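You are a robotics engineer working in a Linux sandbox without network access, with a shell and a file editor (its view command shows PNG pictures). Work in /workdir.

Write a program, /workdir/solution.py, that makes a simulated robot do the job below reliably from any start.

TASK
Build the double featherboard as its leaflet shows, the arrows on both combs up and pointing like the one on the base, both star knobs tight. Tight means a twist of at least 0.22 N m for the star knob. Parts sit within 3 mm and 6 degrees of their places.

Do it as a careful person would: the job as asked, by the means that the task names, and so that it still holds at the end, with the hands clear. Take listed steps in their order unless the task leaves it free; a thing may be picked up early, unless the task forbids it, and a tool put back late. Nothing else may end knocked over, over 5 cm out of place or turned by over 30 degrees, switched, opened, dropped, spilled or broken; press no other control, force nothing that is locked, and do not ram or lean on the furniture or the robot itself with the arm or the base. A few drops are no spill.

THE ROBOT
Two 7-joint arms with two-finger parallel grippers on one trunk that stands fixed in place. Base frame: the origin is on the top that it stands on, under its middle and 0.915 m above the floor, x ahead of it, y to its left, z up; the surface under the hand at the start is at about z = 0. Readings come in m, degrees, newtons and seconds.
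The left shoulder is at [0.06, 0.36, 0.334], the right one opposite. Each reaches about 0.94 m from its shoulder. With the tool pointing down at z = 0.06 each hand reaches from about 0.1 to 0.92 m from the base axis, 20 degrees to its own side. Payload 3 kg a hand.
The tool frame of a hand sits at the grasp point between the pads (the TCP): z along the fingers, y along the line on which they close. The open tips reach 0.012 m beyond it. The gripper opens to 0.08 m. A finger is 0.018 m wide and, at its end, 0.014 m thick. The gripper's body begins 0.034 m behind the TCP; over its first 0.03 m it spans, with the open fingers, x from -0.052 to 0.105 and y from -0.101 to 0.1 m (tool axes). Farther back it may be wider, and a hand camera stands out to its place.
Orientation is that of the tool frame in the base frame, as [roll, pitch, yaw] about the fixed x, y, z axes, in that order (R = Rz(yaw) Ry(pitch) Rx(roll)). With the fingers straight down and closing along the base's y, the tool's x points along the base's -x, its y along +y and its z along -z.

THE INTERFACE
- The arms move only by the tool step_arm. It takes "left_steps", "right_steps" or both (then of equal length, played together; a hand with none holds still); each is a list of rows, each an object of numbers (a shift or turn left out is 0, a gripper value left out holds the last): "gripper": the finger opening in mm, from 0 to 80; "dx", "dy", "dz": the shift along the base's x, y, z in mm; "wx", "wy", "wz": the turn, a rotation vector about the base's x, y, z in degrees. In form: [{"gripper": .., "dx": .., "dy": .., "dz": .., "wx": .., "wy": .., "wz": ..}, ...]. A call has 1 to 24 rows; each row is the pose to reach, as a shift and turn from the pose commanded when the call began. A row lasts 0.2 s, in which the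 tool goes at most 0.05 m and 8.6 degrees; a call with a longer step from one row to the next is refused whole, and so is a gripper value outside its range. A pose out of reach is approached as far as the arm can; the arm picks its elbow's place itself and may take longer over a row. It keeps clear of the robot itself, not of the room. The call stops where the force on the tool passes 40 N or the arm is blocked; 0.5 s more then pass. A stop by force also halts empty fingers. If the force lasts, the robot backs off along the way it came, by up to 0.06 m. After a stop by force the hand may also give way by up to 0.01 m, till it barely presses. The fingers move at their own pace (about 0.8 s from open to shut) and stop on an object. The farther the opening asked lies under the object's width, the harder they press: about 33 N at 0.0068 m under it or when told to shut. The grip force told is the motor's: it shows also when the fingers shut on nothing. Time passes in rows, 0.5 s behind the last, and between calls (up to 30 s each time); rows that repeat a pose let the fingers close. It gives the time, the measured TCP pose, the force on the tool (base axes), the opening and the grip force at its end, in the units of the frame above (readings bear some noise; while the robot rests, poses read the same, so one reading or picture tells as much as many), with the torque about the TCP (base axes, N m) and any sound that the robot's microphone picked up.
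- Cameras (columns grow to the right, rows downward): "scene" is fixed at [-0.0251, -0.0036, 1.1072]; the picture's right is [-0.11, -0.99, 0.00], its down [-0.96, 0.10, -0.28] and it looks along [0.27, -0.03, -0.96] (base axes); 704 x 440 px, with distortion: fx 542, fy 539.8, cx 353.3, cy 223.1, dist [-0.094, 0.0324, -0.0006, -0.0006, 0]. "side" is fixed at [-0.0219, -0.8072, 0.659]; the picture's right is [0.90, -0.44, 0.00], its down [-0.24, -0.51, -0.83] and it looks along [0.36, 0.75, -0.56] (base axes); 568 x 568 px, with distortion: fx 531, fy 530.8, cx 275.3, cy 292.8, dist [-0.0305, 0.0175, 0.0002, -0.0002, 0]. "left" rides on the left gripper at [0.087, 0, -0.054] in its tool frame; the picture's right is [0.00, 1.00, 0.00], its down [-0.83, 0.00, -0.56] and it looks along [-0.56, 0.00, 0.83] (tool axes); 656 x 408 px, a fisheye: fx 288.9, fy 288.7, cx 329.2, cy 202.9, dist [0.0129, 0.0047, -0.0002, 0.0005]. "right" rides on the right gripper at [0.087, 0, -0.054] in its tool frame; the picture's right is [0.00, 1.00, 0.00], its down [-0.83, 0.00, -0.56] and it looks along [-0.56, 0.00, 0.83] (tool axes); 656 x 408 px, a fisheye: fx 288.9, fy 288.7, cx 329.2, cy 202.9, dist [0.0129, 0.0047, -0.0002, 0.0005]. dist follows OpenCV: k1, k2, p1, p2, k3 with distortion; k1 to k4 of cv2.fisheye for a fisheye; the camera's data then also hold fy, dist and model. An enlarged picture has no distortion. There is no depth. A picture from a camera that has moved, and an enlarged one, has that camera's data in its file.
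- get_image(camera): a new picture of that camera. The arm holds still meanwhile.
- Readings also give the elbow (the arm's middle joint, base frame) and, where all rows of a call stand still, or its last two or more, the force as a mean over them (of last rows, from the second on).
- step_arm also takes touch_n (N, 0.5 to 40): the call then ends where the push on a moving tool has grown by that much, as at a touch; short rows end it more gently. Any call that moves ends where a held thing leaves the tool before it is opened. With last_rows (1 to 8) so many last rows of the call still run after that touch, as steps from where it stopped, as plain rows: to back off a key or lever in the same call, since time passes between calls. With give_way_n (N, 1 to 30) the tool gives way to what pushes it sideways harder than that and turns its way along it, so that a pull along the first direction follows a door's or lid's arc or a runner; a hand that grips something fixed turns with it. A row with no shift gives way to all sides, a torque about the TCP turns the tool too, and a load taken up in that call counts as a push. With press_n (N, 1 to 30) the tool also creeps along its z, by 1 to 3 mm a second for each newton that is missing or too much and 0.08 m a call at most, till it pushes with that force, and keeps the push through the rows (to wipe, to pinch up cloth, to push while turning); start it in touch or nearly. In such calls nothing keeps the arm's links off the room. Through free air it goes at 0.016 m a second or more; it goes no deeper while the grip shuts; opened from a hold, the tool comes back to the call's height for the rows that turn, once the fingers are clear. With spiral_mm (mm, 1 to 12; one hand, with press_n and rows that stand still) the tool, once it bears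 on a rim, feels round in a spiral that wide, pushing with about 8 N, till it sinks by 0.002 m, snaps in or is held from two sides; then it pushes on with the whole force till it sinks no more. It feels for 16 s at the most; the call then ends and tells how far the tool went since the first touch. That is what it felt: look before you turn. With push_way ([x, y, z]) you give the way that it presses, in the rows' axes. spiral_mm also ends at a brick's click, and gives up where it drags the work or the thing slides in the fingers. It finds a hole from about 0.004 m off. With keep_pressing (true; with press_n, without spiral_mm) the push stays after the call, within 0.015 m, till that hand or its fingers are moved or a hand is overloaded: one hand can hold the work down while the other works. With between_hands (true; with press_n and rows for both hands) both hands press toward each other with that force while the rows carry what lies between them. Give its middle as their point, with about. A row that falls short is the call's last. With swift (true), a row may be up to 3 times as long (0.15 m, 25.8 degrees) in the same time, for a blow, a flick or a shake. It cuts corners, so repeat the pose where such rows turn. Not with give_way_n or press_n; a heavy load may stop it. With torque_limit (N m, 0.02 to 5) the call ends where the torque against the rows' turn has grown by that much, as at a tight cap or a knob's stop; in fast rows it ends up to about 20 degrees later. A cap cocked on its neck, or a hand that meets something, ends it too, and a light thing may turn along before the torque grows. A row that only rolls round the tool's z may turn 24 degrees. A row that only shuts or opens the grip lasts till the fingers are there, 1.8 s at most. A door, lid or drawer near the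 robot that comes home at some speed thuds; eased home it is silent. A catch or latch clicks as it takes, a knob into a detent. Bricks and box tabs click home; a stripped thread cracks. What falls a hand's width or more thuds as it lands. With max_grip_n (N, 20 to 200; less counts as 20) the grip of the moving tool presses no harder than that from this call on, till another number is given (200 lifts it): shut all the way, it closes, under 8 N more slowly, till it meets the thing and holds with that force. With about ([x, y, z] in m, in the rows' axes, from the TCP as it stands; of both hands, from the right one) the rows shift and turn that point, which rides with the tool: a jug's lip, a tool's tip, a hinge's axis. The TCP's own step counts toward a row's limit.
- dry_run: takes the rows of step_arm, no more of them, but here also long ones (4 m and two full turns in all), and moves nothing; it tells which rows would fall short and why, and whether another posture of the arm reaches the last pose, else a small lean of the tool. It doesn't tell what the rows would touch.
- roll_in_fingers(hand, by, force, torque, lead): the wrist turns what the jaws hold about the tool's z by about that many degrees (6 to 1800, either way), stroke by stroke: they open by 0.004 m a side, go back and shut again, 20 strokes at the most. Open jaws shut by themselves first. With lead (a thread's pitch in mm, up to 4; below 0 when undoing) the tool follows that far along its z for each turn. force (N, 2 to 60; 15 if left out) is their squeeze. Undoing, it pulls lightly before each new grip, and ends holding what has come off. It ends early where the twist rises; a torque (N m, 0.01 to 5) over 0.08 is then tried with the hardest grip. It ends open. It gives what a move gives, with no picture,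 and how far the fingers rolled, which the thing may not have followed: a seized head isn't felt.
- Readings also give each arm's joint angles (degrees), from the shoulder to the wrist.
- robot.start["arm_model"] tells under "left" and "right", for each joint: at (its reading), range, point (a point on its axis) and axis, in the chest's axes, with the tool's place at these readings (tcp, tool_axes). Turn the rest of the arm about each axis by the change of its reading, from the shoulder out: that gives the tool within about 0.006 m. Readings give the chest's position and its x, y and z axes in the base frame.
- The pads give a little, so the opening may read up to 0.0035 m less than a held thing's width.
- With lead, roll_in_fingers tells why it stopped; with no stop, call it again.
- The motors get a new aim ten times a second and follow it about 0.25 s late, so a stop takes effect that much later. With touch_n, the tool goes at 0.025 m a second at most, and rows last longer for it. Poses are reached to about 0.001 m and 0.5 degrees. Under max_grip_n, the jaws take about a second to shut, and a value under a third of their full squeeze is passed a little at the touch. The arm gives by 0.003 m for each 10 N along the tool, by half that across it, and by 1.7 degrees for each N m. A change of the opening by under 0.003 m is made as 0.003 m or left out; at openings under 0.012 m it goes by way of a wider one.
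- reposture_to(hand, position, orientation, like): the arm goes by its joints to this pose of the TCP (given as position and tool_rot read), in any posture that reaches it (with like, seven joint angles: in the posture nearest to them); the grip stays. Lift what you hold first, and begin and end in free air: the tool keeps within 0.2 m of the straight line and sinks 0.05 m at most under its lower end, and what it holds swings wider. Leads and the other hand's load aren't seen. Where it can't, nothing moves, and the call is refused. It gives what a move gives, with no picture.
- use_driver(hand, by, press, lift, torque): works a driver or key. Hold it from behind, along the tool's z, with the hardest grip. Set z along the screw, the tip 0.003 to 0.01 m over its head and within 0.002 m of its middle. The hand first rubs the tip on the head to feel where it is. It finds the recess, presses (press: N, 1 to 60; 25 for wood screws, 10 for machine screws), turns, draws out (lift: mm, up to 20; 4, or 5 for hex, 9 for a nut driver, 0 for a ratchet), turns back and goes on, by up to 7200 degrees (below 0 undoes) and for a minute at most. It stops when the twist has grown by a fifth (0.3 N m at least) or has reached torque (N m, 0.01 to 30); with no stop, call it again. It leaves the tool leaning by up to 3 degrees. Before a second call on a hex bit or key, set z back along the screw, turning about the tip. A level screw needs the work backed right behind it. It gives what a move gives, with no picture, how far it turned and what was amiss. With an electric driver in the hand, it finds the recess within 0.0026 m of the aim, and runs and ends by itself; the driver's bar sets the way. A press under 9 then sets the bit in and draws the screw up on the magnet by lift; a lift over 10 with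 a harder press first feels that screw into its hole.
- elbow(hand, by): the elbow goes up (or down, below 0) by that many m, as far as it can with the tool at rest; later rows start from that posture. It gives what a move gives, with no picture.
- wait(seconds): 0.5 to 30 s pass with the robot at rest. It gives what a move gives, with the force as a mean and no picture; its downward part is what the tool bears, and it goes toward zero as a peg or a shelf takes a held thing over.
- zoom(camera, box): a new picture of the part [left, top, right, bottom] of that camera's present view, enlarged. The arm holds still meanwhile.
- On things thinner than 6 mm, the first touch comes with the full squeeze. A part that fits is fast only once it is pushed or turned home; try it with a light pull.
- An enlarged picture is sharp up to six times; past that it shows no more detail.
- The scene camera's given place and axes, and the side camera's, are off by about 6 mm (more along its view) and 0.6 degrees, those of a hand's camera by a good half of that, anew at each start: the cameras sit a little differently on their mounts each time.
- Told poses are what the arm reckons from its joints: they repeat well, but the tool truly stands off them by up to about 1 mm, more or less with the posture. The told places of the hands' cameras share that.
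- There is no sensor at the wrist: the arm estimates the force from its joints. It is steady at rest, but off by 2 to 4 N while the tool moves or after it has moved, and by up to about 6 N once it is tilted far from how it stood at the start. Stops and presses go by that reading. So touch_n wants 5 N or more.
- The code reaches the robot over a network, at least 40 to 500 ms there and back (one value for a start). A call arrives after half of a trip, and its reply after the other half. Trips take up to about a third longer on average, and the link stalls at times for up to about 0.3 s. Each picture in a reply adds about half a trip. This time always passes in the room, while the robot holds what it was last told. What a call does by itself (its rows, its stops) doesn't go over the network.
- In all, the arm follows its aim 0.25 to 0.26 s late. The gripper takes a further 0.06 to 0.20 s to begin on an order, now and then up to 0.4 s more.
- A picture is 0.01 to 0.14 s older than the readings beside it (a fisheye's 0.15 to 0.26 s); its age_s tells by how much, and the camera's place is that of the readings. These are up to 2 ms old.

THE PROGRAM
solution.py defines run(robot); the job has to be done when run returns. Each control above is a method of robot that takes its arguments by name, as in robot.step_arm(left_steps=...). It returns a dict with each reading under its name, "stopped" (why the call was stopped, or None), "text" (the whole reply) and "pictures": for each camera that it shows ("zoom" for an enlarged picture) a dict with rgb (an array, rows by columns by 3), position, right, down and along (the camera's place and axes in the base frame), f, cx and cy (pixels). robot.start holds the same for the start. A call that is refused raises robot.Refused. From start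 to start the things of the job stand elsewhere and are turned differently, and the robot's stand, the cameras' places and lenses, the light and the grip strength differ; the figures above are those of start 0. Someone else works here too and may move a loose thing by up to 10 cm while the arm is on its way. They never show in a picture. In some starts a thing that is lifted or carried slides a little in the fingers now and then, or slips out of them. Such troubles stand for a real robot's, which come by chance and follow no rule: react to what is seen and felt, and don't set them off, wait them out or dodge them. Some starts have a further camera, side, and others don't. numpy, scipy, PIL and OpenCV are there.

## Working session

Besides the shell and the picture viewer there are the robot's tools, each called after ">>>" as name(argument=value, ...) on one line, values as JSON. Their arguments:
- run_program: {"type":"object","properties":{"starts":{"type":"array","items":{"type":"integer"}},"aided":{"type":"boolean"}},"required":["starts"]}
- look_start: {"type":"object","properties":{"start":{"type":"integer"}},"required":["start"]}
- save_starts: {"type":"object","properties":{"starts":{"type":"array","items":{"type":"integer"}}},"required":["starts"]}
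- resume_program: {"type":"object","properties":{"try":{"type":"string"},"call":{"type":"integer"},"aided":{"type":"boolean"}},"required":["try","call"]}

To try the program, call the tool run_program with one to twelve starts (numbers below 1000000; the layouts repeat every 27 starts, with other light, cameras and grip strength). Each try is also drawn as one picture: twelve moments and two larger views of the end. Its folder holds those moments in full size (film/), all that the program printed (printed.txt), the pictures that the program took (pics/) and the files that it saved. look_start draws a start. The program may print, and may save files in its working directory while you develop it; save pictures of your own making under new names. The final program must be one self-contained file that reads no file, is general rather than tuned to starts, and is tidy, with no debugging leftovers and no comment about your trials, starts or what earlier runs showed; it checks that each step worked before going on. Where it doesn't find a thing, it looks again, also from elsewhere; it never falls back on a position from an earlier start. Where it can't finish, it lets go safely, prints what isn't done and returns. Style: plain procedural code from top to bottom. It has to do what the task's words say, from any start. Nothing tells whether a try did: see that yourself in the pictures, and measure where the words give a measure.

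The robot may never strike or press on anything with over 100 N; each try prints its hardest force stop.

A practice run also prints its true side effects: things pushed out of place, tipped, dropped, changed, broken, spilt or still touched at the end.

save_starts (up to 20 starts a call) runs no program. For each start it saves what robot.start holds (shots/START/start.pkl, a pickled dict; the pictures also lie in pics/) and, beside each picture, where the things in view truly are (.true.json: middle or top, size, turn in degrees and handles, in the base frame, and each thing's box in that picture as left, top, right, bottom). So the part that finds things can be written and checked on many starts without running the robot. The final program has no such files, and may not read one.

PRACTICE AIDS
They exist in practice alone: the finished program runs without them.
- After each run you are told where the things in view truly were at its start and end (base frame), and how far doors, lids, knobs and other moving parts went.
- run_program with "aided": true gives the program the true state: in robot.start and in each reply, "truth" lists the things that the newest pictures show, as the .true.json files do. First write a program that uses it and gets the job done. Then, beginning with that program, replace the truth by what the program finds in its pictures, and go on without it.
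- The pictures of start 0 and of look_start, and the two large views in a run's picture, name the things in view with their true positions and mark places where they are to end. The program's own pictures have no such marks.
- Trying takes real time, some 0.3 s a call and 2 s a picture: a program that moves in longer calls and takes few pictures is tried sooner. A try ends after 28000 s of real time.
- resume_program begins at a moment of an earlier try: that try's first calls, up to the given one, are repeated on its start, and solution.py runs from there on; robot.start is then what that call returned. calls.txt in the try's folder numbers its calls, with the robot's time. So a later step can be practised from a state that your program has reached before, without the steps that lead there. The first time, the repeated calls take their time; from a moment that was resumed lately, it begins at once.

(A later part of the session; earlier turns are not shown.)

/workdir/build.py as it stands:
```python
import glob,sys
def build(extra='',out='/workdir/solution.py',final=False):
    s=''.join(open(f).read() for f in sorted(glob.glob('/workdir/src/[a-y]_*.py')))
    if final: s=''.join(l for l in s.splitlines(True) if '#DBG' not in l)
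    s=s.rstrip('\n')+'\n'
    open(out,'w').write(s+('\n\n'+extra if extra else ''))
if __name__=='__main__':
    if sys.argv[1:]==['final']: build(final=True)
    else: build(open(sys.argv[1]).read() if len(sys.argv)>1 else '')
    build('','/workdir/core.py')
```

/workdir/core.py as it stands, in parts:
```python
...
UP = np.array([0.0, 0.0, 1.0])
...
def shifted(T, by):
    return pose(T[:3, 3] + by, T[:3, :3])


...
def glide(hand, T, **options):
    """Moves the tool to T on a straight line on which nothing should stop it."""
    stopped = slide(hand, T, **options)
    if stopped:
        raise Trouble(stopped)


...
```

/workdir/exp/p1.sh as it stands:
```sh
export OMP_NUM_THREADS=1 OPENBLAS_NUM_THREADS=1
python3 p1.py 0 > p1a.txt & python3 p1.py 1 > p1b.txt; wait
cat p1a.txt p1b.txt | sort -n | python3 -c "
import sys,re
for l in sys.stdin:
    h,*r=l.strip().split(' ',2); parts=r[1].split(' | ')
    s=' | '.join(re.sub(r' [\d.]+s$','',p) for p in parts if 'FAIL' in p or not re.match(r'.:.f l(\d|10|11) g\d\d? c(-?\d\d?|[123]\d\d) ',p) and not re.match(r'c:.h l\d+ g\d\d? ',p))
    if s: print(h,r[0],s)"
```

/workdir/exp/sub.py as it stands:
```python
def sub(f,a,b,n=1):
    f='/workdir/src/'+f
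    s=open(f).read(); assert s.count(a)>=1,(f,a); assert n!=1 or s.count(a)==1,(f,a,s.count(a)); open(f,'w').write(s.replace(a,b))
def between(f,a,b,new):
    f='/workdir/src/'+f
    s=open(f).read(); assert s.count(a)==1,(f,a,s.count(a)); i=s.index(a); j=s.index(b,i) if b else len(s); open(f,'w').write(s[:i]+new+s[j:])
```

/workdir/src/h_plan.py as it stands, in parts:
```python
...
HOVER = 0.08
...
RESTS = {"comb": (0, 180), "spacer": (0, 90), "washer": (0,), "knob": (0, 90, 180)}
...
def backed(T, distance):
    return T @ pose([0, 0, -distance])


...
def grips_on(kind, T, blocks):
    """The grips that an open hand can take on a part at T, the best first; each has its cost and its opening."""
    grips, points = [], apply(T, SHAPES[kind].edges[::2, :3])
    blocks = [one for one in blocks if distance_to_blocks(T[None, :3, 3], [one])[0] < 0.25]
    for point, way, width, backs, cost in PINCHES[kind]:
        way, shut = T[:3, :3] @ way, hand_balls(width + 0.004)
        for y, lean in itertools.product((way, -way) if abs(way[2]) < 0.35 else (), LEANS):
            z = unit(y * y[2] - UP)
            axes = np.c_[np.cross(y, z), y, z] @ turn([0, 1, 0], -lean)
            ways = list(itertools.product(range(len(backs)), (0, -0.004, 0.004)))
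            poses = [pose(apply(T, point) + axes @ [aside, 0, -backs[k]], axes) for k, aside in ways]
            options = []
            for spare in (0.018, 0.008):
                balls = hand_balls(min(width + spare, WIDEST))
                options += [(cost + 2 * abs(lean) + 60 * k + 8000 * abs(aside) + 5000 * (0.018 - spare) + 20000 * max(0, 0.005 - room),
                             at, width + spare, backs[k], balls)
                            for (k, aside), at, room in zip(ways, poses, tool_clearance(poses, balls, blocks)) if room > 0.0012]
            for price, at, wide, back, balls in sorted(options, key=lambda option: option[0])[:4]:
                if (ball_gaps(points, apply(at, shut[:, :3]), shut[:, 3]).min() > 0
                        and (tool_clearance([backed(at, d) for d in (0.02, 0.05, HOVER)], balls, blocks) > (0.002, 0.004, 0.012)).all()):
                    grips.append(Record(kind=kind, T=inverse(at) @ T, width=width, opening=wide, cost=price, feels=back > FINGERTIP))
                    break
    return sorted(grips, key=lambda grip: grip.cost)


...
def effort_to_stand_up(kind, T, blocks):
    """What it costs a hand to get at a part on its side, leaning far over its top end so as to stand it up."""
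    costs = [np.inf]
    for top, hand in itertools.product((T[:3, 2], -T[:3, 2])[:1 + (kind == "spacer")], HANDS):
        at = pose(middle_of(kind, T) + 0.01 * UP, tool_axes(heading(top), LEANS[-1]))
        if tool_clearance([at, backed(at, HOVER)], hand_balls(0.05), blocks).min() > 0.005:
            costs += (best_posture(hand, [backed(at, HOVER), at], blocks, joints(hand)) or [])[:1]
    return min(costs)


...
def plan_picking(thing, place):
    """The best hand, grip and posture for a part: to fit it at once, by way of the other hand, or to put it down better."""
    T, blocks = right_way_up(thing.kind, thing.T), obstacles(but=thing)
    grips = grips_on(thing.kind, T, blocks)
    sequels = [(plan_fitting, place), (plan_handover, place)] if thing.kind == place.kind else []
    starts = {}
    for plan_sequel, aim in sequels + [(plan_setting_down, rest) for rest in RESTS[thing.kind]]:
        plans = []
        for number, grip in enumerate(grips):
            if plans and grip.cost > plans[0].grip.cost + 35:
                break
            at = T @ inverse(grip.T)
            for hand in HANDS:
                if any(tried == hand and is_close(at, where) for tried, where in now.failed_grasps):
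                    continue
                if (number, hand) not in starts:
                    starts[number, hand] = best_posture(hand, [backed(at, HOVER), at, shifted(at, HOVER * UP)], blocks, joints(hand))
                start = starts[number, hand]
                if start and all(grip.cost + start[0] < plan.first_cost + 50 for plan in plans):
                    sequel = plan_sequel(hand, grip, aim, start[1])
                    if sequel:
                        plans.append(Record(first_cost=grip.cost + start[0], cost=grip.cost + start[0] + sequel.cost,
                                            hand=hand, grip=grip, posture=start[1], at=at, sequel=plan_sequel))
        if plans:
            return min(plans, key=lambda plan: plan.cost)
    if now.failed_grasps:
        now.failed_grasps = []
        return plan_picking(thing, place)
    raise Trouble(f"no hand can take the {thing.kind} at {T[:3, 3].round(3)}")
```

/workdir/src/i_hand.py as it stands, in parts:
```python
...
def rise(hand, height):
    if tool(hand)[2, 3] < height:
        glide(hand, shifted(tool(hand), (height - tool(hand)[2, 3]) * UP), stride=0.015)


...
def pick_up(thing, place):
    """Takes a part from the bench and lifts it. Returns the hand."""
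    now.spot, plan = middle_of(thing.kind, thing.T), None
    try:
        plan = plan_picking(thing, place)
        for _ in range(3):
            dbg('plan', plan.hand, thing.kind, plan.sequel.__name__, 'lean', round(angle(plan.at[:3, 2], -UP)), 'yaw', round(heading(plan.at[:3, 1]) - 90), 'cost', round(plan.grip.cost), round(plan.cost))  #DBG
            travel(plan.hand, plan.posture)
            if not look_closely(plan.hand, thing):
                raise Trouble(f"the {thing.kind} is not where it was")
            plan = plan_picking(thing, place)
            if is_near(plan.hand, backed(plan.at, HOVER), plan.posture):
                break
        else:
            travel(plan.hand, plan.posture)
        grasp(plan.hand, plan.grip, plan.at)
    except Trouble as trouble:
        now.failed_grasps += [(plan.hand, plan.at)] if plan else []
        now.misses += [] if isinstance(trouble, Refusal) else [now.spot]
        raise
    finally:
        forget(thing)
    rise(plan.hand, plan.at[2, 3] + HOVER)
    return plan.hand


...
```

```bash
cd /workdir/exp && cat > e1.py <<'EOF'
from sub import *
sub('h_plan.py','(0, -0.004, 0.004)))','(0, -0.004, 0.004, -0.007, 0.007)))')
sub('h_plan.py','[backed(at, HOVER), at, shifted(at, HOVER * UP)]','[backed(at, HOVER), at]')
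sub('i_hand.py','    rise(plan.hand, plan.at[2, 3] + HOVER)\n    return plan.hand','    rise(plan.hand, plan.at[2, 3] + 0.02)\n    glide(plan.hand, backed(plan.at, HOVER), stride=0.015)\n    return plan.hand')
EOF
python3 e1.py && cd .. && python3 build.py && cd exp; export OMP_NUM_THREADS=1 OPENBLAS_NUM_THREADS=1; python3 p2.py 13:k 22:s 23:s 11:s; bash p1.sh
```

```text
13 board [ 0.31 -0.05] knob [ 0.173 -0.443  0.012] [0. 0. 1.]
  right plan_setting_down lean 48 z [-0.586  0.458 -0.669] g244 c335 1.1s
   -> rest 0 [ 0.285 -0.37   0.024] [0. 0. 1.]
  left plan_fitting lean 0 z [-0. -0. -1.] g32 c329 2.8s
22 board [0.36 0.  ] spacer [ 0.186 -0.357  0.011] [-0.052  0.999  0.   ]
  left plan_setting_down lean 28 z [-0.469 -0.025 -0.883] g238 c609 0.9s
   -> rest 90 [ 0.335 -0.32   0.023] [-1. -0.  0.]
  right plan_setting_down lean 42 z [-0.669  0.    -0.743] g116 c239 2.1s
   -> rest 0 [ 0.36  -0.32   0.022] [-0. -0.  1.]
  left plan_fitting lean 0 z [ 0.  0. -1.] g0 c204 3.0s
23 board [0.36 0.  ] spacer [ 0.183 -0.298  0.011] [0.017 1.    0.   ]
  left plan_setting_down lean 22 z [-0.375  0.007 -0.927] g173 c417 0.4s
   -> rest 90 [ 0.335 -0.16   0.023] [1. 0. 0.]
  right plan_setting_down lean 28 z [-0.469 -0.    -0.883] g88 c250 1.6s
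   -> rest 0 [ 0.36  -0.16   0.022] [ 0. -0.  1.]
  right plan_fitting lean 0 z [ 0.  0. -1.] g0 c105 5.2s
11 board [0.31 0.  ] spacer [ 0.274 -0.406  0.011] [-1.    -0.017  0.   ]
  right plan_setting_down lean 44 z [-0.672  0.181 -0.718] g304 c489 0.9s
   -> rest 0 [ 0.31  -0.32   0.022] [ 0. -0.  1.]
  left plan_fitting lean 0 z [ 0.  0. -1.] g0 c211 1.6s
1 19 k:rf l0 g106 c292
3 22 c:rf l22 g96 c298 | k:ls l10 g60 c425 | k:rs l35 g115 c241
4 22 c:rf l22 g96 c310
5 16 c:rf l22 g96 c302
6 23 s:rs l0 g80 c313 | s:rs l42 g116 c238
8 19 s:rs l31 g291 c521
9 18 c:rf l22 g96 c311
10 26 k:rs l0 g40 c191 | k:rs l35 g117 c241
11 21 s:rs l44 g304 c489 | k:ls l22 g44 c252
13 20 k:rs l48 g244 c335
14 20 k:ls l10 g20 c229
16 25 s:rs l0 g80 c281 | s:rs l42 g116 c259 | k:lf l0 g110 c276
17 22 s:rs l38 g292 c527 | k:ls l0 g104 c335
18 26 k:lf l0 g138 c191
19 22 c:rf l22 g96 c300
20 21 c:rf l22 g96 c310
21 29 c:rf l22 g96 c313
22 22 s:ls l28 g238 c609 | s:rs l42 g116 c239 | k:rs l28 g96 c372
23 22 s:ls l22 g173 c417 | s:rs l28 g88 c250
24 24 k:ls l10 g20 c204
25 20 c:rf l22 g96 c296 | k:rh l10 g60 c431
26 16 k:lf l0 g110 c195
```

```bash
cd /workdir/exp && cat > e1.py <<'EOF'
from sub import *
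between('h_plan.py','    starts = {}\n','            if plans and grip.cost >','''    sequels += [(plan_setting_down, rest) for rest in RESTS[thing.kind]]
    starts = {}
    for awkward, (plan_sequel, aim) in itertools.product((False, True), sequels):
        plans = []
        for number, grip in enumerate(grips):
            if (grip.cost > 200) != awkward:
                continue
''')
EOF
python3 e1.py && cd .. && python3 build.py && cd exp; export OMP_NUM_THREADS=1 OPENBLAS_NUM_THREADS=1; python3 p2.py 8:s 11:s 17:s 13:k
```

```text
8 board [0.36 0.05] spacer [ 0.188 -0.127  0.011] [0. 1. 0.]
  left plan_setting_down lean 0 z [ 0.  0. -1.] g80 c254 2.0s
   -> rest 90 [ 0.335 -0.27   0.023] [ 1. -0.  0.]
  right plan_setting_down lean 42 z [-0.669 -0.    -0.743] g116 c235 1.5s
   -> rest 0 [ 0.36  -0.27   0.022] [-0. -0.  1.]
  left plan_fitting lean 0 z [ 0.  0. -1.] g0 c191 4.7s
11 board [0.31 0.  ] spacer [ 0.274 -0.406  0.011] [-1.    -0.017  0.   ]
  right plan_setting_down lean 15 z [-0.005  0.259 -0.966] g175 c483 3.8s
   -> rest 90 [ 0.385 -0.32   0.023] [ 0. -1.  0.]
  right plan_setting_down lean 35 z [-0.     0.574 -0.819] g102 c254 3.0s
   -> rest 0 [ 0.31  -0.32   0.022] [-0. -0.  1.]
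  left plan_fitting lean 0 z [ 0.  0. -1.] g0 c211 2.2s
17 board [0.36 0.05] spacer [ 0.421 -0.354  0.011] [1.    0.017 0.   ]
  right plan_setting_down lean 0 z [ 0.  0. -1.] g80 c276 1.6s
   -> rest 90 [ 0.36  -0.27   0.023] [-0.707 -0.707  0.   ]
  right plan_setting_down lean 28 z [-0.332 -0.332 -0.883] g88 c254 1.5s
   -> rest 0 [ 0.36  -0.27   0.022] [-0. -0.  1.]
  left plan_fitting lean 0 z [ 0.  0. -1.] g0 c174 3.5s
13 board [ 0.31 -0.05] knob [ 0.173 -0.443  0.012] [0. 0. 1.]
  right plan_setting_down lean 48 z [-0.586  0.458 -0.669] g244 c335 1.3s
   -> rest 0 [ 0.285 -0.37   0.024] [0. 0. 1.]
  left plan_fitting lean 0 z [-0. -0. -1.] g32 c329 2.5s
```

>>> run_program(starts=[58,76,79])

```text
start 58: the program ran to its end; ended at 893 s after 500 calls; force stops 0; side effects: none; picture: runs/029_start58/film.png
truly, at the start (base frame, m): maple featherboard comb middle [0.235, 0.334, 0.027], turned -90.0 degrees; aluminium spacer middle [0.338, 0.028, 0.022], turned 109.0 degrees; brass washer middle [0.22, -0.135, 0.021], turned 180.0 degrees; maple featherboard comb middle [0.365, 0.334, 0.027], turned -90.0 degrees; aluminium spacer middle [0.332, 0.082, 0.022], turned -38.0 degrees; brass washer middle [0.31, -0.135, 0.021], turned 180.0 degrees; star knob middle [0.372, -0.037, 0.024], turned 39.0 degrees; star knob middle [0.184, -0.055, 0.024], turned -38.0 degrees; featherboard leaflet middle [0.584, 0.341, 0.133], turned -91.0 degrees; trivet leaflet middle [0.581, -0.1, 0.133], turned -90.0 degrees; blue kit board middle [0.31, 0.1, 0.01], turned -90.0 degrees; ear defenders middle [0.53, -0.416, 0.041], turned -90.0 degrees
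truly, at the end (base frame, m): maple featherboard comb middle [0.274, 0.1, 0.035], turned -90.0 degrees; aluminium spacer middle [0.26, 0.055, 0.052], turned 108.0 degrees; brass washer middle [0.26, 0.146, 0.077], turned -1.0 degrees; maple featherboard comb middle [0.276, 0.1, 0.069], turned -91.0 degrees; aluminium spacer middle [0.26, 0.146, 0.052], turned 99.0 degrees; brass washer middle [0.26, 0.056, 0.077], turned -68.0 degrees; star knob middle [0.26, 0.146, 0.09], turned -93.0 degrees; star knob middle [0.26, 0.056, 0.09], turned 137.0 degrees; fixings box latch middle [0.414, -0.591, 0.141], turned to 0.0 degrees (shut 0.0, open 100.0); steel bench weight middle [0.27, -0.541, 0.101], turned -90.0 degrees; ear defenders middle [0.53, -0.416, 0.041], turned -90.0 degrees; featherboard leaflet middle [0.584, 0.341, 0.133], turned -91.0 degrees; dowel box lid middle [0.27, -0.541, 0.068], turned -96.0 degrees; hinge middle [0.48, -0.645, 0.093], turned -90.0 degrees; fixings box lid middle [0.48, -0.741, 0.15], turned -90.0 degrees; dowel box middle [0.27, -0.541, 0.03], turned -96.0 degrees
truly, parts that move: fixings box latch turns from 0 (shut) to 100 (open) degrees: 0 at the start, 0 to 0 on the way, 0 at the end
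ist 0.21 [-2.8, -2.9, 11.8]
[730] stroke right -156 24 snug False to go 3.1 opening 0.0357 twist 0.15 [-1.2, -3.6, 10.0]
[743] stroke right -156 23 snug False to go 2.5 opening 0.0357 twist -0.01 [-4.2, -5.2, 10.6]
[755] stroke right -157 23 snug False to go 1.9 opening 0.0357 twist 0.03 [-0.2, -1.1, 10.8]
[768] stroke right -157 23 snug False to go 1.3 opening 0.0357 twist -0.05 [4.3, 0.7, 8.7]
[780] STOP step_arm stopped in row 18 (right hand): the torque grew by the amount asked; the commanded pose is now the measured one
[780] stroke right -157 78 snug True to go 0.6 opening 0.0357 twist 0.15 [-1.0, -1.2, 0.1]
[800] wring False [ -5  -4  -4  -1  -1   6  -1   4  -2   1  -8 -10] [357 357 357 357 357 357 357 357 357 357 357 357 357] idle -0.01 force [-4.5, -0.7, 12.2] 18.4
At the second knob: the arm fell short
[809] scan left [0.2596 0.1004 0.012 ] [('base', [238, 100, 28], 0, 0.68)]
[828] base right 0.61 at [0.2598 0.1009 0.0116] moved [-1.2  0.5 -0.4] yaw -0.2
[828] inspect right second knob 0.57 True off [-0.0901  0.4415 -0.0098] tilt 0.1 yaw -5.4
[828] watch 0.73 [ 1.   0.9 -0.3] tilt 0.8 yaw -0.8
[833] base right 0.61 at [0.2602 0.1008 0.0114] moved [ 0.3844 -0.1103 -0.1327] yaw -0.0
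[833] inspect right second knob 0.65 True off [-0.2456  0.284   0.1782] tilt 0.3 yaw -5.5
[833] watch 0.71 [ 0.8  0.7 -0.1] tilt 0.7 yaw -0.8
[845] STOP step_arm stopped in row 10 (right hand): the torque grew by the amount asked; the commanded pose is now the measured one
[845] stroke right -126 -179 snug True to go 0.2 opening 0.0357 twist -0.1 [-1.4, -0.6, 2.2]
[856] wring True [28 39 32 35 56] [357 357 360 363 363 366] idle -0.01 force [1.1, -4.2, 8.8] 20.5
[862] base right 0.55 at [0.2602 0.1008 0.0117] moved [0.0059 0.0283 0.2836] yaw 0.1
[862] inspect right second knob 0.65 True off [-0.3237  0.5669 -0.3212] tilt 0.2 yaw -2.7
[862] watch 0.69 [ 0.8  1.  -0.4] tilt 0.6 yaw -1.0
[865] base right 0.57 at [0.2595 0.1009 0.012 ] moved [-0.6406  0.065   0.3007] yaw -0.3
[865] inspect right first knob 0.69 True off [ 0.1122  0.2569 -0.2874] tilt 0.3 yaw 47.9
[865] watch 0.71 [ 0.8  0.8 -0.2] tilt 0.7 yaw -0.7
[880] wring True [38 32 41] [357 357 363 366] idle 0.02 force [0.0, -5.0, 12.4] 19.5
[885] base right 0.54 at [0.2595 0.1009 0.012 ] moved [-0.0174  0.0042 -0.0412] yaw -0.1
[885] inspect right first knob 0.63 True off [ 0.1219  0.2717 -0.3287] tilt 0.3 yaw 47.0
[885] watch 0.71 [ 1.   0.9 -0.1] tilt 0.7 yaw -0.9
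The featherboard is built and both knobs are tight.

start 76: the program ran to its end; ended at 834 s after 337 calls; force stops 0; side effects: none; picture: runs/029_start76/film.png
truly, at the start (base frame, m): maple featherboard comb middle [0.285, 0.234, 0.027], turned -90.0 degrees; aluminium spacer middle [0.186, -0.357, 0.011], turned 93.0 degrees; brass washer middle [0.27, -0.235, 0.021], turned -180.0 degrees; maple featherboard comb middle [0.415, 0.234, 0.027], turned -90.0 degrees; aluminium spacer middle [0.416, -0.249, 0.022], turned 90.0 degrees; brass washer middle [0.36, -0.235, 0.021], turned -180.0 degrees; star knob middle [0.192, -0.162, 0.012], turned -27.0 degrees; star knob middle [0.288, -0.403, 0.018], turned -1.0 degrees; featherboard leaflet middle [0.633, 0.237, 0.133], turned -89.0 degrees; trivet leaflet middle [0.631, -0.2, 0.133], turned -90.0 degrees; ear defenders middle [0.58, -0.516, 0.041], turned -90.0 degrees; steel bench weight middle [0.32, -0.641, 0.101], turned -90.0 degrees; fixings box latch middle [0.464, -0.691, 0.141], turned to 0.0 degrees (shut 0.0, open 100.0); dowel box lid middle [0.32, -0.641, 0.068], turned -96.0 degrees; blue kit board middle [0.36, 0.0, 0.01], turned -90.0 degrees; dowel box middle [0.32, -0.641, 0.03], turned -96.0 degrees
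truly, at the end (base frame, m): maple featherboard comb middle [0.352, -0.002, 0.019], turned -90.0 degrees; aluminium spacer middle [0.31, -0.045, 0.052], turned -74.0 degrees; brass washer middle [0.27, -0.235, 0.021], turned -180.0 degrees; maple featherboard comb middle [0.324, 0.0, 0.035], turned -90.0 degrees; aluminium spacer middle [0.309, 0.045, 0.052], turned 90.0 degrees; brass washer middle [0.36, -0.235, 0.021], turned -180.0 degrees; star knob middle [0.192, -0.162, 0.012], turned -27.0 degrees; star knob middle [0.288, -0.403, 0.018], turned -1.0 degrees; fixings box latch middle [0.464, -0.691, 0.141], turned to 0.0 degrees (shut 0.0, open 100.0); steel bench weight middle [0.32, -0.641, 0.101], turned -90.0 degrees; ear defenders middle [0.58, -0.516, 0.041], turned -90.0 degrees; dowel box lid middle [0.32, -0.641, 0.068], turned -96.0 degrees; featherboard leaflet middle [0.633, 0.237, 0.133], turned -89.0 degrees; trivet leaflet middle [0.631, -0.2, 0.133], turned -90.0 degrees; dowel box middle [0.32, -0.641, 0.03], turned -96.0 degrees
truly, parts that move: fixings box latch turns from 0 (shut) to 100 (open) degrees: 0 at the start, 0 to 0 on the way, 0 at the end
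, 0, 0.53), ('comb', [355, 1, 24], 3, 0.51)]
At the upper comb: no hand can take the comb at [0.341 0.001 0.016]
[692] scan left [0.3554 0.0011 0.012 ] [('knob', [286, -402, 18], 90, 0.46), ('washer', [359, -234, 21], 0, 0.85), ('washer', [268, -234, 21], 0, 0.94), ('base', [287, 0, 28], 0, 0.62), ('comb', [352, -1, 18], 1, 0.54), ('knob', [193, -161, 12], 3, 0.61)]
[713] base left 0.51 at [0.3093 0.0003 0.0124] moved [-0.6  0.3  0.8] yaw 0.2
[713] inspect left upper comb 0.08 False off [-0.7  0.3  1.1] tilt 5.7 yaw 0.3
At the upper comb: no hand can take the comb at [ 0.338 -0.001  0.011]
[718] scan left [ 0.3525 -0.001   0.012 ] [('knob', [286, -402, 18], 90, 0.46), ('washer', [359, -234, 21], 0, 0.85), ('washer', [268, -234, 21], 0, 0.94), ('base', [287, 0, 28], 0, 0.6), ('comb', [353, -1, 18], 1, 0.52), ('knob', [193, -161, 12], 3, 0.62)]
[738] base left 0.49 at [0.3095 0.0003 0.0124] moved [-0.487   0.041   0.5109] yaw 0.1
[738] inspect left upper comb 0.09 False off [-0.2  0.3  4.2] tilt 20.0 yaw 0.1
At the upper comb: no hand can take the comb at [ 0.338 -0.001  0.011]
[743] scan left [ 0.3525 -0.0009  0.012 ] [('knob', [286, -402, 18], 90, 0.46), ('washer', [359, -234, 21], 0, 0.85), ('washer', [268, -234, 21], 0, 0.94), ('base', [287, 0, 28], 0, 0.6), ('knob', [193, -161, 12], 3, 0.62)]
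[768] base left 0.48 at [0.3094 0.0005 0.0123] moved [-0.578   0.368   0.4741] yaw 0.2
[768] inspect left upper comb 0.08 False off [-0.6  0.   1. ] tilt 5.0 yaw 0.4
[772] scan left [0.3335 0.191  0.012 ] [('knob', [286, -402, 18], 90, 0.46), ('washer', [359, -234, 21], 0, 0.85), ('washer', [268, -234, 21], 0, 0.94), ('knob', [193, -161, 12], 3, 0.62), ('base', [288, 1, 28], 0, 0.52), ('comb', [354, -2, 15], 1, 0.5)]
At the upper comb: no hand can take the comb at [ 0.339 -0.002  0.008]
[806] scan left [ 0.3536 -0.0018  0.012 ] [('knob', [286, -402, 18], 90, 0.46), ('washer', [359, -234, 21], 0, 0.85), ('washer', [268, -234, 21], 0, 0.94), ('base', [287, 0, 28], 0, 0.59), ('comb', [353, -1, 18], 1, 0.54), ('knob', [193, -161, 12], 2, 0.61)]
[829] base left 0.52 at [0.3092 0.0002 0.0125] moved [-0.8  0.1  0.9] yaw 0.2
[829] inspect left upper comb 0.08 False off [-0.115   0.0013 -0.6084] tilt 2.0 yaw 1.0
Stopping: the upper comb kept going wrong
Not done: the upper comb is not fitted, the first washer is not fitted, the second washer is not fitted, the first knob is not fitted, the second knob is not fitted, the first knob is not tight, the second knob is not tight

start 79: the program ran to its end; ended at 860 s after 467 calls; force stops 0; side effects: none; picture: runs/029_start79/film.png
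truly, at the start (base frame, m): maple featherboard comb middle [0.235, 0.284, 0.027], turned -90.0 degrees; aluminium spacer middle [0.144, -0.121, 0.01], turned 168.0 degrees; brass washer middle [0.22, -0.185, 0.021], turned 180.0 degrees; maple featherboard comb middle [0.365, 0.284, 0.027], turned -90.0 degrees; aluminium spacer middle [0.441, -0.083, 0.022], turned -3.0 degrees; brass washer middle [0.31, -0.185, 0.021], turned 180.0 degrees; star knob middle [0.282, -0.399, 0.012], turned 141.0 degrees; star knob middle [0.391, -0.201, 0.024], turned -29.0 degrees; trivet leaflet middle [0.581, -0.15, 0.133], turned -90.0 degrees; featherboard leaflet middle [0.581, 0.29, 0.133], turned -90.0 degrees; ear defenders middle [0.53, -0.466, 0.041], turned -90.0 degrees; fixings box latch middle [0.414, -0.641, 0.141], turned to 0.0 degrees (shut 0.0, open 100.0); blue kit board middle [0.31, 0.05, 0.01], turned -90.0 degrees
truly, at the end (base frame, m): maple featherboard comb middle [0.274, 0.051, 0.035], turned -90.0 degrees; aluminium spacer middle [0.26, 0.097, 0.052], turned 167.0 degrees; brass washer middle [0.26, 0.097, 0.077], turned -151.0 degrees; maple featherboard comb middle [0.272, 0.051, 0.069], turned -90.0 degrees; aluminium spacer middle [0.259, 0.007, 0.052], turned -34.0 degrees; brass washer middle [0.259, 0.007, 0.077], turned -166.0 degrees; star knob middle [0.26, 0.097, 0.09], turned -166.0 degrees; star knob middle [0.259, 0.007, 0.09], turned 137.0 degrees; fixings box latch middle [0.414, -0.641, 0.141], turned to 0.0 degrees (shut 0.0, open 100.0); ear defenders middle [0.53, -0.466, 0.041], turned -90.0 degrees; featherboard leaflet middle [0.581, 0.29, 0.133], turned -90.0 degrees; steel bench weight middle [0.27, -0.591, 0.101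], turned -90.0 degrees; dowel box lid middle [0.27, -0.591, 0.068], turned -96.0 degrees; hinge middle [0.48, -0.695, 0.093], turned -90.0 degrees; dowel box middle [0.27, -0.591, 0.03], turned -96.0 degrees; trivet leaflet middle [0.581, -0.15, 0.133], turned -90.0 degrees
truly, parts that move: fixings box latch turns from 0 (shut) to 100 (open) degrees: 0 at the start, 0 to 0 on the way, 0 at the end
42 at [0.2574 0.0523 0.0122] moved [-0.9  0.5  0.1] yaw -1.3
[664] inspect left second knob 0.56 True off [0.3 0.1 6.1] tilt 0.3 yaw 11.6
[664] watch 0.62 [-1.4 -0.8 -0.6] tilt 0.5 yaw 0.4
[668] base left 0.51 at [0.2577 0.0525 0.0123] moved [0.2359 0.2116 0.0124] yaw -0.8
[668] inspect left second knob 0.54 True off [ 0.2 -0.2  6.4] tilt 0.2 yaw 11.2
[668] watch 0.65 [-1.9 -1.  -0.5] tilt 0.5 yaw -0.0
[682] stroke left 10 -170 snug False to go 6.4 opening 0.0355 twist -0.03 [-0.1, 3.2, 12.9]
[694] stroke left 11 -170 snug False to go 5.7 opening 0.0355 twist -0.02 [0.2, 0.8, 14.1]
[707] stroke left 10 -169 snug False to go 5.1 opening 0.0355 twist 0.09 [3.8, 4.5, 13.8]
[720] stroke left 11 -170 snug False to go 4.5 opening 0.0355 twist -0.04 [1.7, 3.7, 13.3]
[733] stroke left 10 -170 snug False to go 3.9 opening 0.0355 twist -0.01 [1.6, 3.6, 13.3]
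[746] stroke left 10 -170 snug False to go 3.2 opening 0.0355 twist 0.01 [7.8, 6.2, 11.0]
[759] stroke left 10 -170 snug False to go 2.6 opening 0.0353 twist -0.11 [1.8, 6.2, 15.5]
[771] stroke left 10 -170 snug False to go 2.0 opening 0.0353 twist -0.11 [8.6, 5.0, 11.5]
[784] stroke left 10 -170 snug False to go 1.4 opening 0.0355 twist -0.04 [4.0, 4.8, 12.6]
[797] stroke left 10 -171 snug False to go 0.7 opening 0.0353 twist 0.0 [4.4, 6.5, 17.6]
[810] stroke left 9 -171 snug False to go 0.1 opening 0.0355 twist -0.01 [-0.5, 3.3, 14.2]
[820] STOP step_arm stopped in row 6 (left hand): the torque grew by the amount asked; the commanded pose is now the measured one
[820] stroke left 9 -13 snug True to go -0.5 opening 0.0357 twist -0.01 [-0.2, 0.6, 1.4]
[832] wring True [32 39 36 39] [355 359 359 361 363] idle -0.04 force [2.7, 2.0, 8.4] 19.4
[835] base left 0.55 at [0.2579 0.0527 0.0123] moved [0.2    0.1461 0.0137] yaw -0.7
[835] inspect left second knob 0.54 True off [-0.  -0.1 -0.7] tilt 0.3 yaw 43.9
[835] watch 0.67 [-1.8 -0.9 -0.7] tilt 0.4 yaw 0.3
[838] base left 0.46 at [0.2585 0.0517 0.0121] moved [ 0.6 -1.  -0.2] yaw -1.0
[838] inspect left first knob 0.59 True off [ 0.2  0.7 -0.5] tilt 0.3 yaw 49.1
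[838] watch 0.64 [-1.9  0.  -0.5] tilt 0.6 yaw 0.3
[852] wring True [29 41 46] [355 355 359 363] idle 0.01 force [1.2, -0.3, 14.4] 20.0
[856] base left 0.48 at [0.2589 0.0522 0.0121] moved [0.3566 0.4498 0.0229] yaw -1.3
[856] inspect left first knob 0.55 True off [ 0.1754  0.4996 -0.5372] tilt 0.3 yaw 48.4
[856] watch 0.64 [-2.2 -0.2 -0.5] tilt 0.6 yaw 0.6
The featherboard is built and both knobs are tight.
```

```bash
cd /workdir && python3 brief.py 029 | grep -v ' watch ' | awk '/== /{n=0} {n++} n<48' | cut -c1-330; grep -h "inspect .* upper comb\|watch" runs/029_start58/printed.txt runs/029_start79/printed.txt | awk '{$1="";print}' | cut -c1-70 | awk '/inspect/{n=0} n++<7'
```

```text
== 029_start58
[5] scan left [0.283 0.286 0.012] [(comb,[366,335,27],179,0.61),(comb,[236,335,26],2,0.78),(base,[238,99,28],0,0.53),(spacer,[333,82,22],0,0.74)]
[28] scan right [ 0.2837 -0.1521 0.012 ] [(comb,[366,335,27],179,0.61),(comb,[236,335,26],2,0.78),(base,[238,99,28],0,0.53),(spacer,[333,82,22],0,0.74),(washer,[309,-134,21],0,0.89),(spacer,[336,29,22],0,0.79),(knob,[371,-36,24],2,0.56),(washer,[219,-135,21],0,0.95),(knob,[182,-55,24],1,0.76)]
[28] plan left spacer plan_setting_down lean 0 yaw -105 cost 0 113
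[60] put down left spacer tilt 0 at [ 0.3082 -0.2194 0.0221] lean 0
[75] plan left spacer plan_setting_down lean 0 yaw -165 cost 0 57
[94] put down left spacer tilt 0 at [ 0.283 -0.0594 0.022 ] lean 0
[105] plan right comb plan_fitting lean 22 yaw -90 cost 96 324
[227] SPIRAL {} [ 0. -45.2 72.9] [] [1.2, 0.5, -0.5]
[307] centre [-2.6 -0.7 49.8] 0.2999119621622499
[415] SPIRAL {} [ -0.2 -44.3 78.2] [] [-2.3, -1.2, 9.4]
[418] STOP step_arm stopped in row 3 (right hand): it sank and bears again, or is held from two sides; the commanded pose is now the measured one
[418] SPIRAL {'spiral_mm': 3} [ 0.7 -45.5 72.9] ['the right tool went since the first touch: [0.0009, -0.001, -0.0051]'] [-2.5, 2.1, 1.0]
[590] wring True [29 36 50] [357 360 363 366] idle -0.02 force [-2.3, -5.3, 12.9] 20.1
[800] wring False [ -5 -4 -4 -1 -1 6 -1 4 -2 1 -8 -10] [357 357 357 357 357 357 357 357 357 357 357 357 357] idle -0.01 force [-4.5, -0.7, 12.2] 18.4
At the second knob: the arm fell short
[809] scan left [0.2596 0.1004 0.012 ] [(base,[238,100,28],0,0.68)]
[856] wring True [28 39 32 35 56] [357 357 360 363 363 366] idle -0.01 force [1.1, -4.2, 8.8] 20.5
[880] wring True [38 32 41] [357 357 363 366] idle 0.02 force [0.0, -5.0, 12.4] 19.5
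The featherboard is built and both knobs are tight.
== 029_start76
[4] scan left [0.331 0.19 0.012] [(comb,[415,236,27],179,0.56),(comb,[285,236,26],2,0.77),(base,[288,1,28],0,0.54)]
[26] scan right [ 0.3357 -0.2497 0.012 ] [(comb,[415,236,27],179,0.56),(comb,[285,236,26],2,0.77),(base,[288,1,28],0,0.54),(spacer,[184,-356,11],90,0.52),(knob,[286,-402,18],90,0.46),(spacer,[416,-248,22],9,0.9),(washer,[359,-234,21],0,0.85),(washer,[268,-234,21],0,0.94),(knob,[190,-160,12],2,0.65)]
[64] base right 0.54 at [ 0.3101 -0.0006 0.0107] moved [-0.7 -2.1 -1. ] yaw -0.5
[70] STOP step_arm stopped in row 5 (right hand): the held thing left the tool; the commanded pose is now the measured one
At the lower comb: a comb slipped out of the right hand
[77] scan right [ 0.3243 -0.001 0.012 ] [(comb,[415,236,27],179,0.56),(spacer,[184,-356,11],90,0.52),(knob,[286,-402,18],90,0.46),(spacer,[416,-248,22],9,0.9),(washer,[359,-234,21],0,0.85),(washer,[268,-234,21],0,0.94),(base,[286,0,28],0,0.56),(comb,[351,-1,18],0,0.81),(knob,[190,-161,12],2,0.66)]
[93] inspect right lower comb 0.07 False off [ 0.9 -0.1 1.7] tilt 7.1 yaw -0.1
At the lower comb: no hand can take the comb at [ 0.337 -0.001 0.011]
[98] scan right [ 0.351 -0.0011 0.012 ] [(comb,[415,236,27],179,0.56),(spacer,[184,-356,11],90,0.52),(knob,[286,-402,18],90,0.46),(spacer,[416,-248,22],9,0.9),(washer,[359,-234,21],0,0.85),(washer,[268,-234,21],0,0.94),(base,[285,1,26],0,0.65),(comb,[351,-1,19],0,0.79),(knob,[190,-161,12],2,0.68)]
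[116] inspect right lower comb 0.08 False off [ 0.8 -0.2 1.7] tilt 7.2 yaw -0.1
[244] plan left spacer plan_setting_down lean 28 yaw -178 cost 159 632
[256] hover left spacer 0.56 then 0.56 colour True at [ 0.1855 -0.3574 0.0105] moved [ 1.3 -1.8 -0.6] tilt 90
[270] put down left spacer tilt 15 at [ 0.3323 -0.319 0.0245] lean 48
[300] hover right spacer 0.88 then 0.87 colour True at [ 0.334 -0.3173 0.022 ] moved [ 1.5 1.5 -6.4] tilt 0
[341] SPIRAL {} [ 0.2 -45.4 72.6] [] [-2.6, -1.3, -0.8]
At the upper comb: no hand can take the comb at [ 0.336 -0.001 0.012]
[359] scan left [ 0.3509 -0.0012 0.012 ] [(knob,[286,-402,18],90,0.46),(washer,[359,-234,21],0,0.85),(washer,[268,-234,21],0,0.94),(base,[287,0,28],0,0.6),(comb,[353,-1,18],1,0.53),(knob,[193,-161,12],3,0.58)]
[380] inspect left upper comb 0.08 False off [-0.3 0.4 4.2] tilt 20.0 yaw 0.1
At the upper comb: no hand can take the comb at [ 0.338 -0.001 0.011]
[384] scan left [ 0.3527 -0.0008 0.012 ] [(knob,[286,-402,18],90,0.46),(washer,[359,-234,21],0,0.85),(washer,[268,-234,21],0,0.94),(base,[287,0,28],0,0.6),(comb,[352,-1,18],1,0.53),(knob,[193,-161,12],3,0.59)]
[406] inspect left upper comb 0.10 False off [-0.3 0.6 4.1] tilt 20.0 yaw 0.4
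At the upper comb: no hand can take the comb at [ 0.338 -0.001 0.011]
[411] scan left [ 0.3524 -0.0011 0.012 ] [(knob,[286,-402,18],90,0.46),(washer,[359,-234,21],0,0.85),(washer,[268,-234,21],0,0.94),(base,[287,0,28],0,0.6),(knob,[193,-161,12],2,0.6)]
[440] inspect left upper comb 0.07 False off [-0.5 0.2 1. ] tilt 5.1 yaw 0.4
[445] scan left [0.3335 0.191 0.012 ] [(knob,[286,-402,18],90,0.46),(washer,[359,-234,21],0,0.85),(washer,[268,-234,21],0,0.94),(knob,[193,-161,12],2,0.6),(base,[288,2,28],0,0.5),(comb,[354,-2,14],1,0.52)]
At the upper comb: no hand can take the comb at [ 0.339 -0.002 0.007]
[484] scan left [ 0.3536 -0.0019 0.012 ] [(knob,[286,-402,18],90,0.46),(washer,[359,-234,21],0,0.85),(washer,[268,-234,21],0,0.94),(base,[287,0,28],0,0.6),(comb,[352,-1,18],1,0.53),(knob,[193,-161,12],3,0.6)]
[507] inspect left upper comb 0.08 False off [-0.4 0.3 4.2] tilt 20.1 yaw -0.0
At the upper comb: no hand can take the comb at [ 0.338 -0.001 0.011]
[511] scan left [ 0.3524 -0.0011 0.012 ] [(knob,[286,-402,18],90,0.46),(washer,[359,-234,21],0,0.85),(washer,[268,-234,21],0,0.94),(base,[287,0,28],0,0.61),(knob,[193,-161,12],3,0.63)]
[540] inspect left upper comb 0.10 False off [-0.3022 0.3291 -0.5412] tilt 1.8 yaw 0.6
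[545] scan left [0.3335 0.191 0.012 ] [(knob,[286,-402,18],90,0.46),(washer,[359,-234,21],0,0.85),(washer,[268,-234,21],0,0.94),(knob,[193,-161,12],3,0.63),(base,[288,1,28],0,0.51),(comb,[353,-2,15],1,0.51)]
At the upper comb: no hand can take the comb at [ 0.339 -0.002 0.008]
[581] scan left [ 0.3534 -0.0019 0.012 ] [(knob,[286,-402,18],90,0.46),(washer,[359,-234,21],0,0.85),(washer,[268,-234,21],0,0.94),(base,[287,0,28],0,0.56),(comb,[353,-1,18],1,0.53),(knob,[193,-161,12],3,0.59)]
[602] inspect left upper comb 0.10 False off [ 0.1 0. -0.8] tilt 3.1 yaw 0.6
At the upper comb: no hand can take the comb at [ 0.338 -0.001 0.011]
[607] scan left [ 0.3525 -0.001 0.012 ] [(knob,[286,-402,18],90,0.46),(washer,[359,-234,21],0,0.85),(washer,[268,-234,21],0,0.94),(base,[287,0,28],0,0.6),(comb,[353,-1,18],1,0.52),(knob,[193,-161,12],3,0.61)]
[626] inspect left upper comb 0.08 False off [-0.2952 0.0882 -0.5247] tilt 1.7 yaw 0.3
At the upper comb: no hand can take the comb at [ 0.338 -0.001 0.011]
[630] scan left [ 0.3526 -0.0008 0.012 ] [(knob,[286,-402,18],90,0.46),(washer,[359,-234,21],0,0.85),(washer,[268,-234,21],0,0.94),(base,[287,0,28],0,0.57),(knob,[193,-161,12],3,0.62)]
[655] inspect left upper comb 0.09 False off [-0.2 0.3 4.2] tilt 19.9 yaw 0.0
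[659] scan left [0.3335 0.191 0.012 ] [(knob,[286,-402,18],90,0.46),(washer,[359,-234,21],0,0.85),(washer,[268,-234,21],0,0.94),(knob,[193,-161,12],3,0.62),(base,[288,1,28],0,0.53),(comb,[355,1,24],3,0.51)]
At the upper comb: no hand can take the comb at [0.341 0.001 0.016]
[692] scan left [0.3554 0.0011 0.012 ] [(knob,[286,-402,18],90,0.46),(washer,[359,-234,21],0,0.85),(washer,[268,-234,21],0,0.94),(base,[287,0,28],0,0.62),(comb,[352,-1,18],1,0.54),(knob,[193,-161,12],3,0.61)]
[713] inspect left upper comb 0.08 False off [-0.7 0.3 1.1] tilt 5.7 yaw 0.3
At the upper comb: no hand can take the comb at [ 0.338 -0.001 0.011]
== 029_start79
[5] scan left [0.283 0.238 0.012] [(comb,[363,285,27],180,0.58),(comb,[233,285,27],2,0.79),(base,[235,50,28],0,0.48)]
[24] scan right [ 0.2782 -0.2002 0.012 ] [(comb,[363,285,27],180,0.58),(comb,[233,285,27],2,0.79),(base,[235,50,28],0,0.48),(knob,[283,-397,12],179,0.48),(knob,[392,-199,24],3,0.5),(spacer,[441,-80,22],1,0.62),(washer,[310,-184,21],0,0.77),(spacer,[144,-121,10],3,0.71),(washer,[220,-184,21],0,0.9)]
[24] plan right comb plan_fitting lean 22 yaw -90 cost 96 306
[50] hover right comb 0.76 then 0.76 colour True at [0.2336 0.2858 0.0266] moved [ 0.3816 0.6962 -0.1211] tilt 1
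[124] SPIRAL {} [ 0. 44.7 75.6] [] [1.8, -0.6, 3.9]
[279] SPIRAL {} [ 0.1 44.9 73.3] [] [-0.5, -1.3, 2.3]
[518] wring False [-7 5 1 9 -2 21 15 -3 17 12 -4 -8] [355 355 355 355 355 355 355 355 355 355 355 355 355] idle -0.18 force [-3.1, -4.6, 15.8] 16.9
At the first knob: the arm fell short
[528] scan left [0.2579 0.052 0.012 ] [(knob,[283,-397,12],179,0.48),(base,[235,52,28],0,0.62)]
[584] wring True [43 37 37 51 37] [355 357 357 357 359 363] idle -0.01 force [0.4, 3.0, 14.0] 20.0
[587] plan right knob plan_handover lean 10 yaw -100 cost 60 425
[832] wring True [32 39 36 39] [355 359 359 361 363] idle -0.04 force [2.7, 2.0, 8.4] 19.4
[852] wring True [29 41 46] [355 355 359 363] idle 0.01 force [1.2, -0.3, 14.4] 20.0
The featherboard is built and both knobs are tight.
 inspect left upper comb 0.72 True off [ 0.2 -0.9 2.9] tilt 16.1 yaw -
 watch 0.62 [-0.8 -0.6 3.2] tilt 15.7 yaw -0.3
 watch 0.65 [-0.2 0.9 1.7] tilt 9.8 yaw -0.5
 watch 0.63 [-0.2 1.1 2. ] tilt 12.2 yaw -0.5
 watch 0.71 [-0.2 1.1 2. ] tilt 12.2 yaw -0.3
 watch 0.73 [ 0.8 1.1 -0.3] tilt 0.4 yaw -0.9
 watch 0.67 [ 0.8 0.4 -0.3] tilt 0.8 yaw -1.1
 inspect right upper comb 0.68 True off [-0.5 -0.1 3.6] tilt 17.6 yaw 
 watch 0.65 [-1.6 -0.3 0.5] tilt 3.2 yaw 0.0
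 watch 0.61 [-2. -0.6 -0.5] tilt 0.5 yaw 0.2
 watch 0.66 [-2. -0.5 -0.2] tilt 0.1 yaw 0.1
 watch 0.68 [-2.2 -0.6 -0.1] tilt 0.2 yaw 0.3
 watch 0.72 [-1.8 -0.5 -0.8] tilt 0.6 yaw 0.4
 watch 0.67 [-1.8 -0.3 -0.6] tilt 0.5 yaw 0.3
```

```bash
cd /workdir; ls; wc -l src/*; cat build.py; cat brief.py
```

```text
__pycache__
brief.py
build.py
core.py
dev.py
dims.py
dims2.py
dims3.py
exp
fit0.pkl
fit1.pkl
grid.py
kin.py
lib.py
mont.py
pics
runs
shots
solution.py
src
src_v0
start0
viz
   102 src/a_head.py
    18 src/a_zdbg.py
   388 src/b_arm.py
   121 src/c_shapes.py
   247 src/d_see.py
    44 src/e_room.py
    58 src/f_look.py
   267 src/g_find.py
   242 src/h_plan.py
   153 src/i_hand.py
   234 src/j_fit.py
   152 src/k_run.py
  2026 total
import glob,sys
def build(extra='',out='/workdir/solution.py',final=False):
    s=''.join(open(f).read() for f in sorted(glob.glob('/workdir/src/[a-y]_*.py')))
    if final: s=''.join(l for l in s.splitlines(True) if '#DBG' not in l)
    s=s.rstrip('\n')+'\n'
    open(out,'w').write(s+('\n\n'+extra if extra else ''))
if __name__=='__main__':
    if sys.argv[1:]==['final']: build(final=True)
    else: build(open(sys.argv[1]).read() if len(sys.argv)>1 else '')
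    build('','/workdir/core.py')
"""Prints the notable lines of a run's log."""
import sys,re,glob
for n in sys.argv[1:]:
  for f in sorted(glob.glob(f'/workdir/runs/{n}*/printed.txt')):
    print('==',f.split('/')[-2])
    for l in open(f):
        l=re.sub(r'\s+',' ',l).strip(); w=l.split(' ')
        keep=True
        if l.startswith('['):
            k=w[1]; nums=lambda key:[float(x) for x in re.search(key+r' \[([^\]]*)\]',l).group(1).split()]
            if k=='base': keep=float(w[3])<0.28 or max(map(abs,nums('moved')))>2
            elif k=='held': keep=float(w[5])<0.45 or max(map(abs,nums('shift')))>2.2 or max(map(abs,nums('turn')))>4
            elif k=='hover': keep=float(w[4])<0.42 or max(map(abs,nums('moved')))>4 or int(w[-1]) not in(0,180)
            elif k=='plan': keep=w[4]!='plan_fitting' and w[3]!='comb' or int(w[6])>12
            elif k=='grasp': keep=w[4]!='True' or max(map(abs,nums('off')))>2
            elif k=='inspect': keep=w[6]!='True' or float(w[5])<0.36
            elif k=='stroke': keep=False
            elif k in('fitting','over','lowered','seated'): keep=False
            elif k=='centre': keep=abs(nums('centre')[0]+0.6)>1.6
            elif k=='STOP': keep='torque grew' not in l
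            elif k=='scan': l=l.replace("'","").replace(', ',',')
        if keep: print(l[:(400 if ' scan ' in l else 200)])
```

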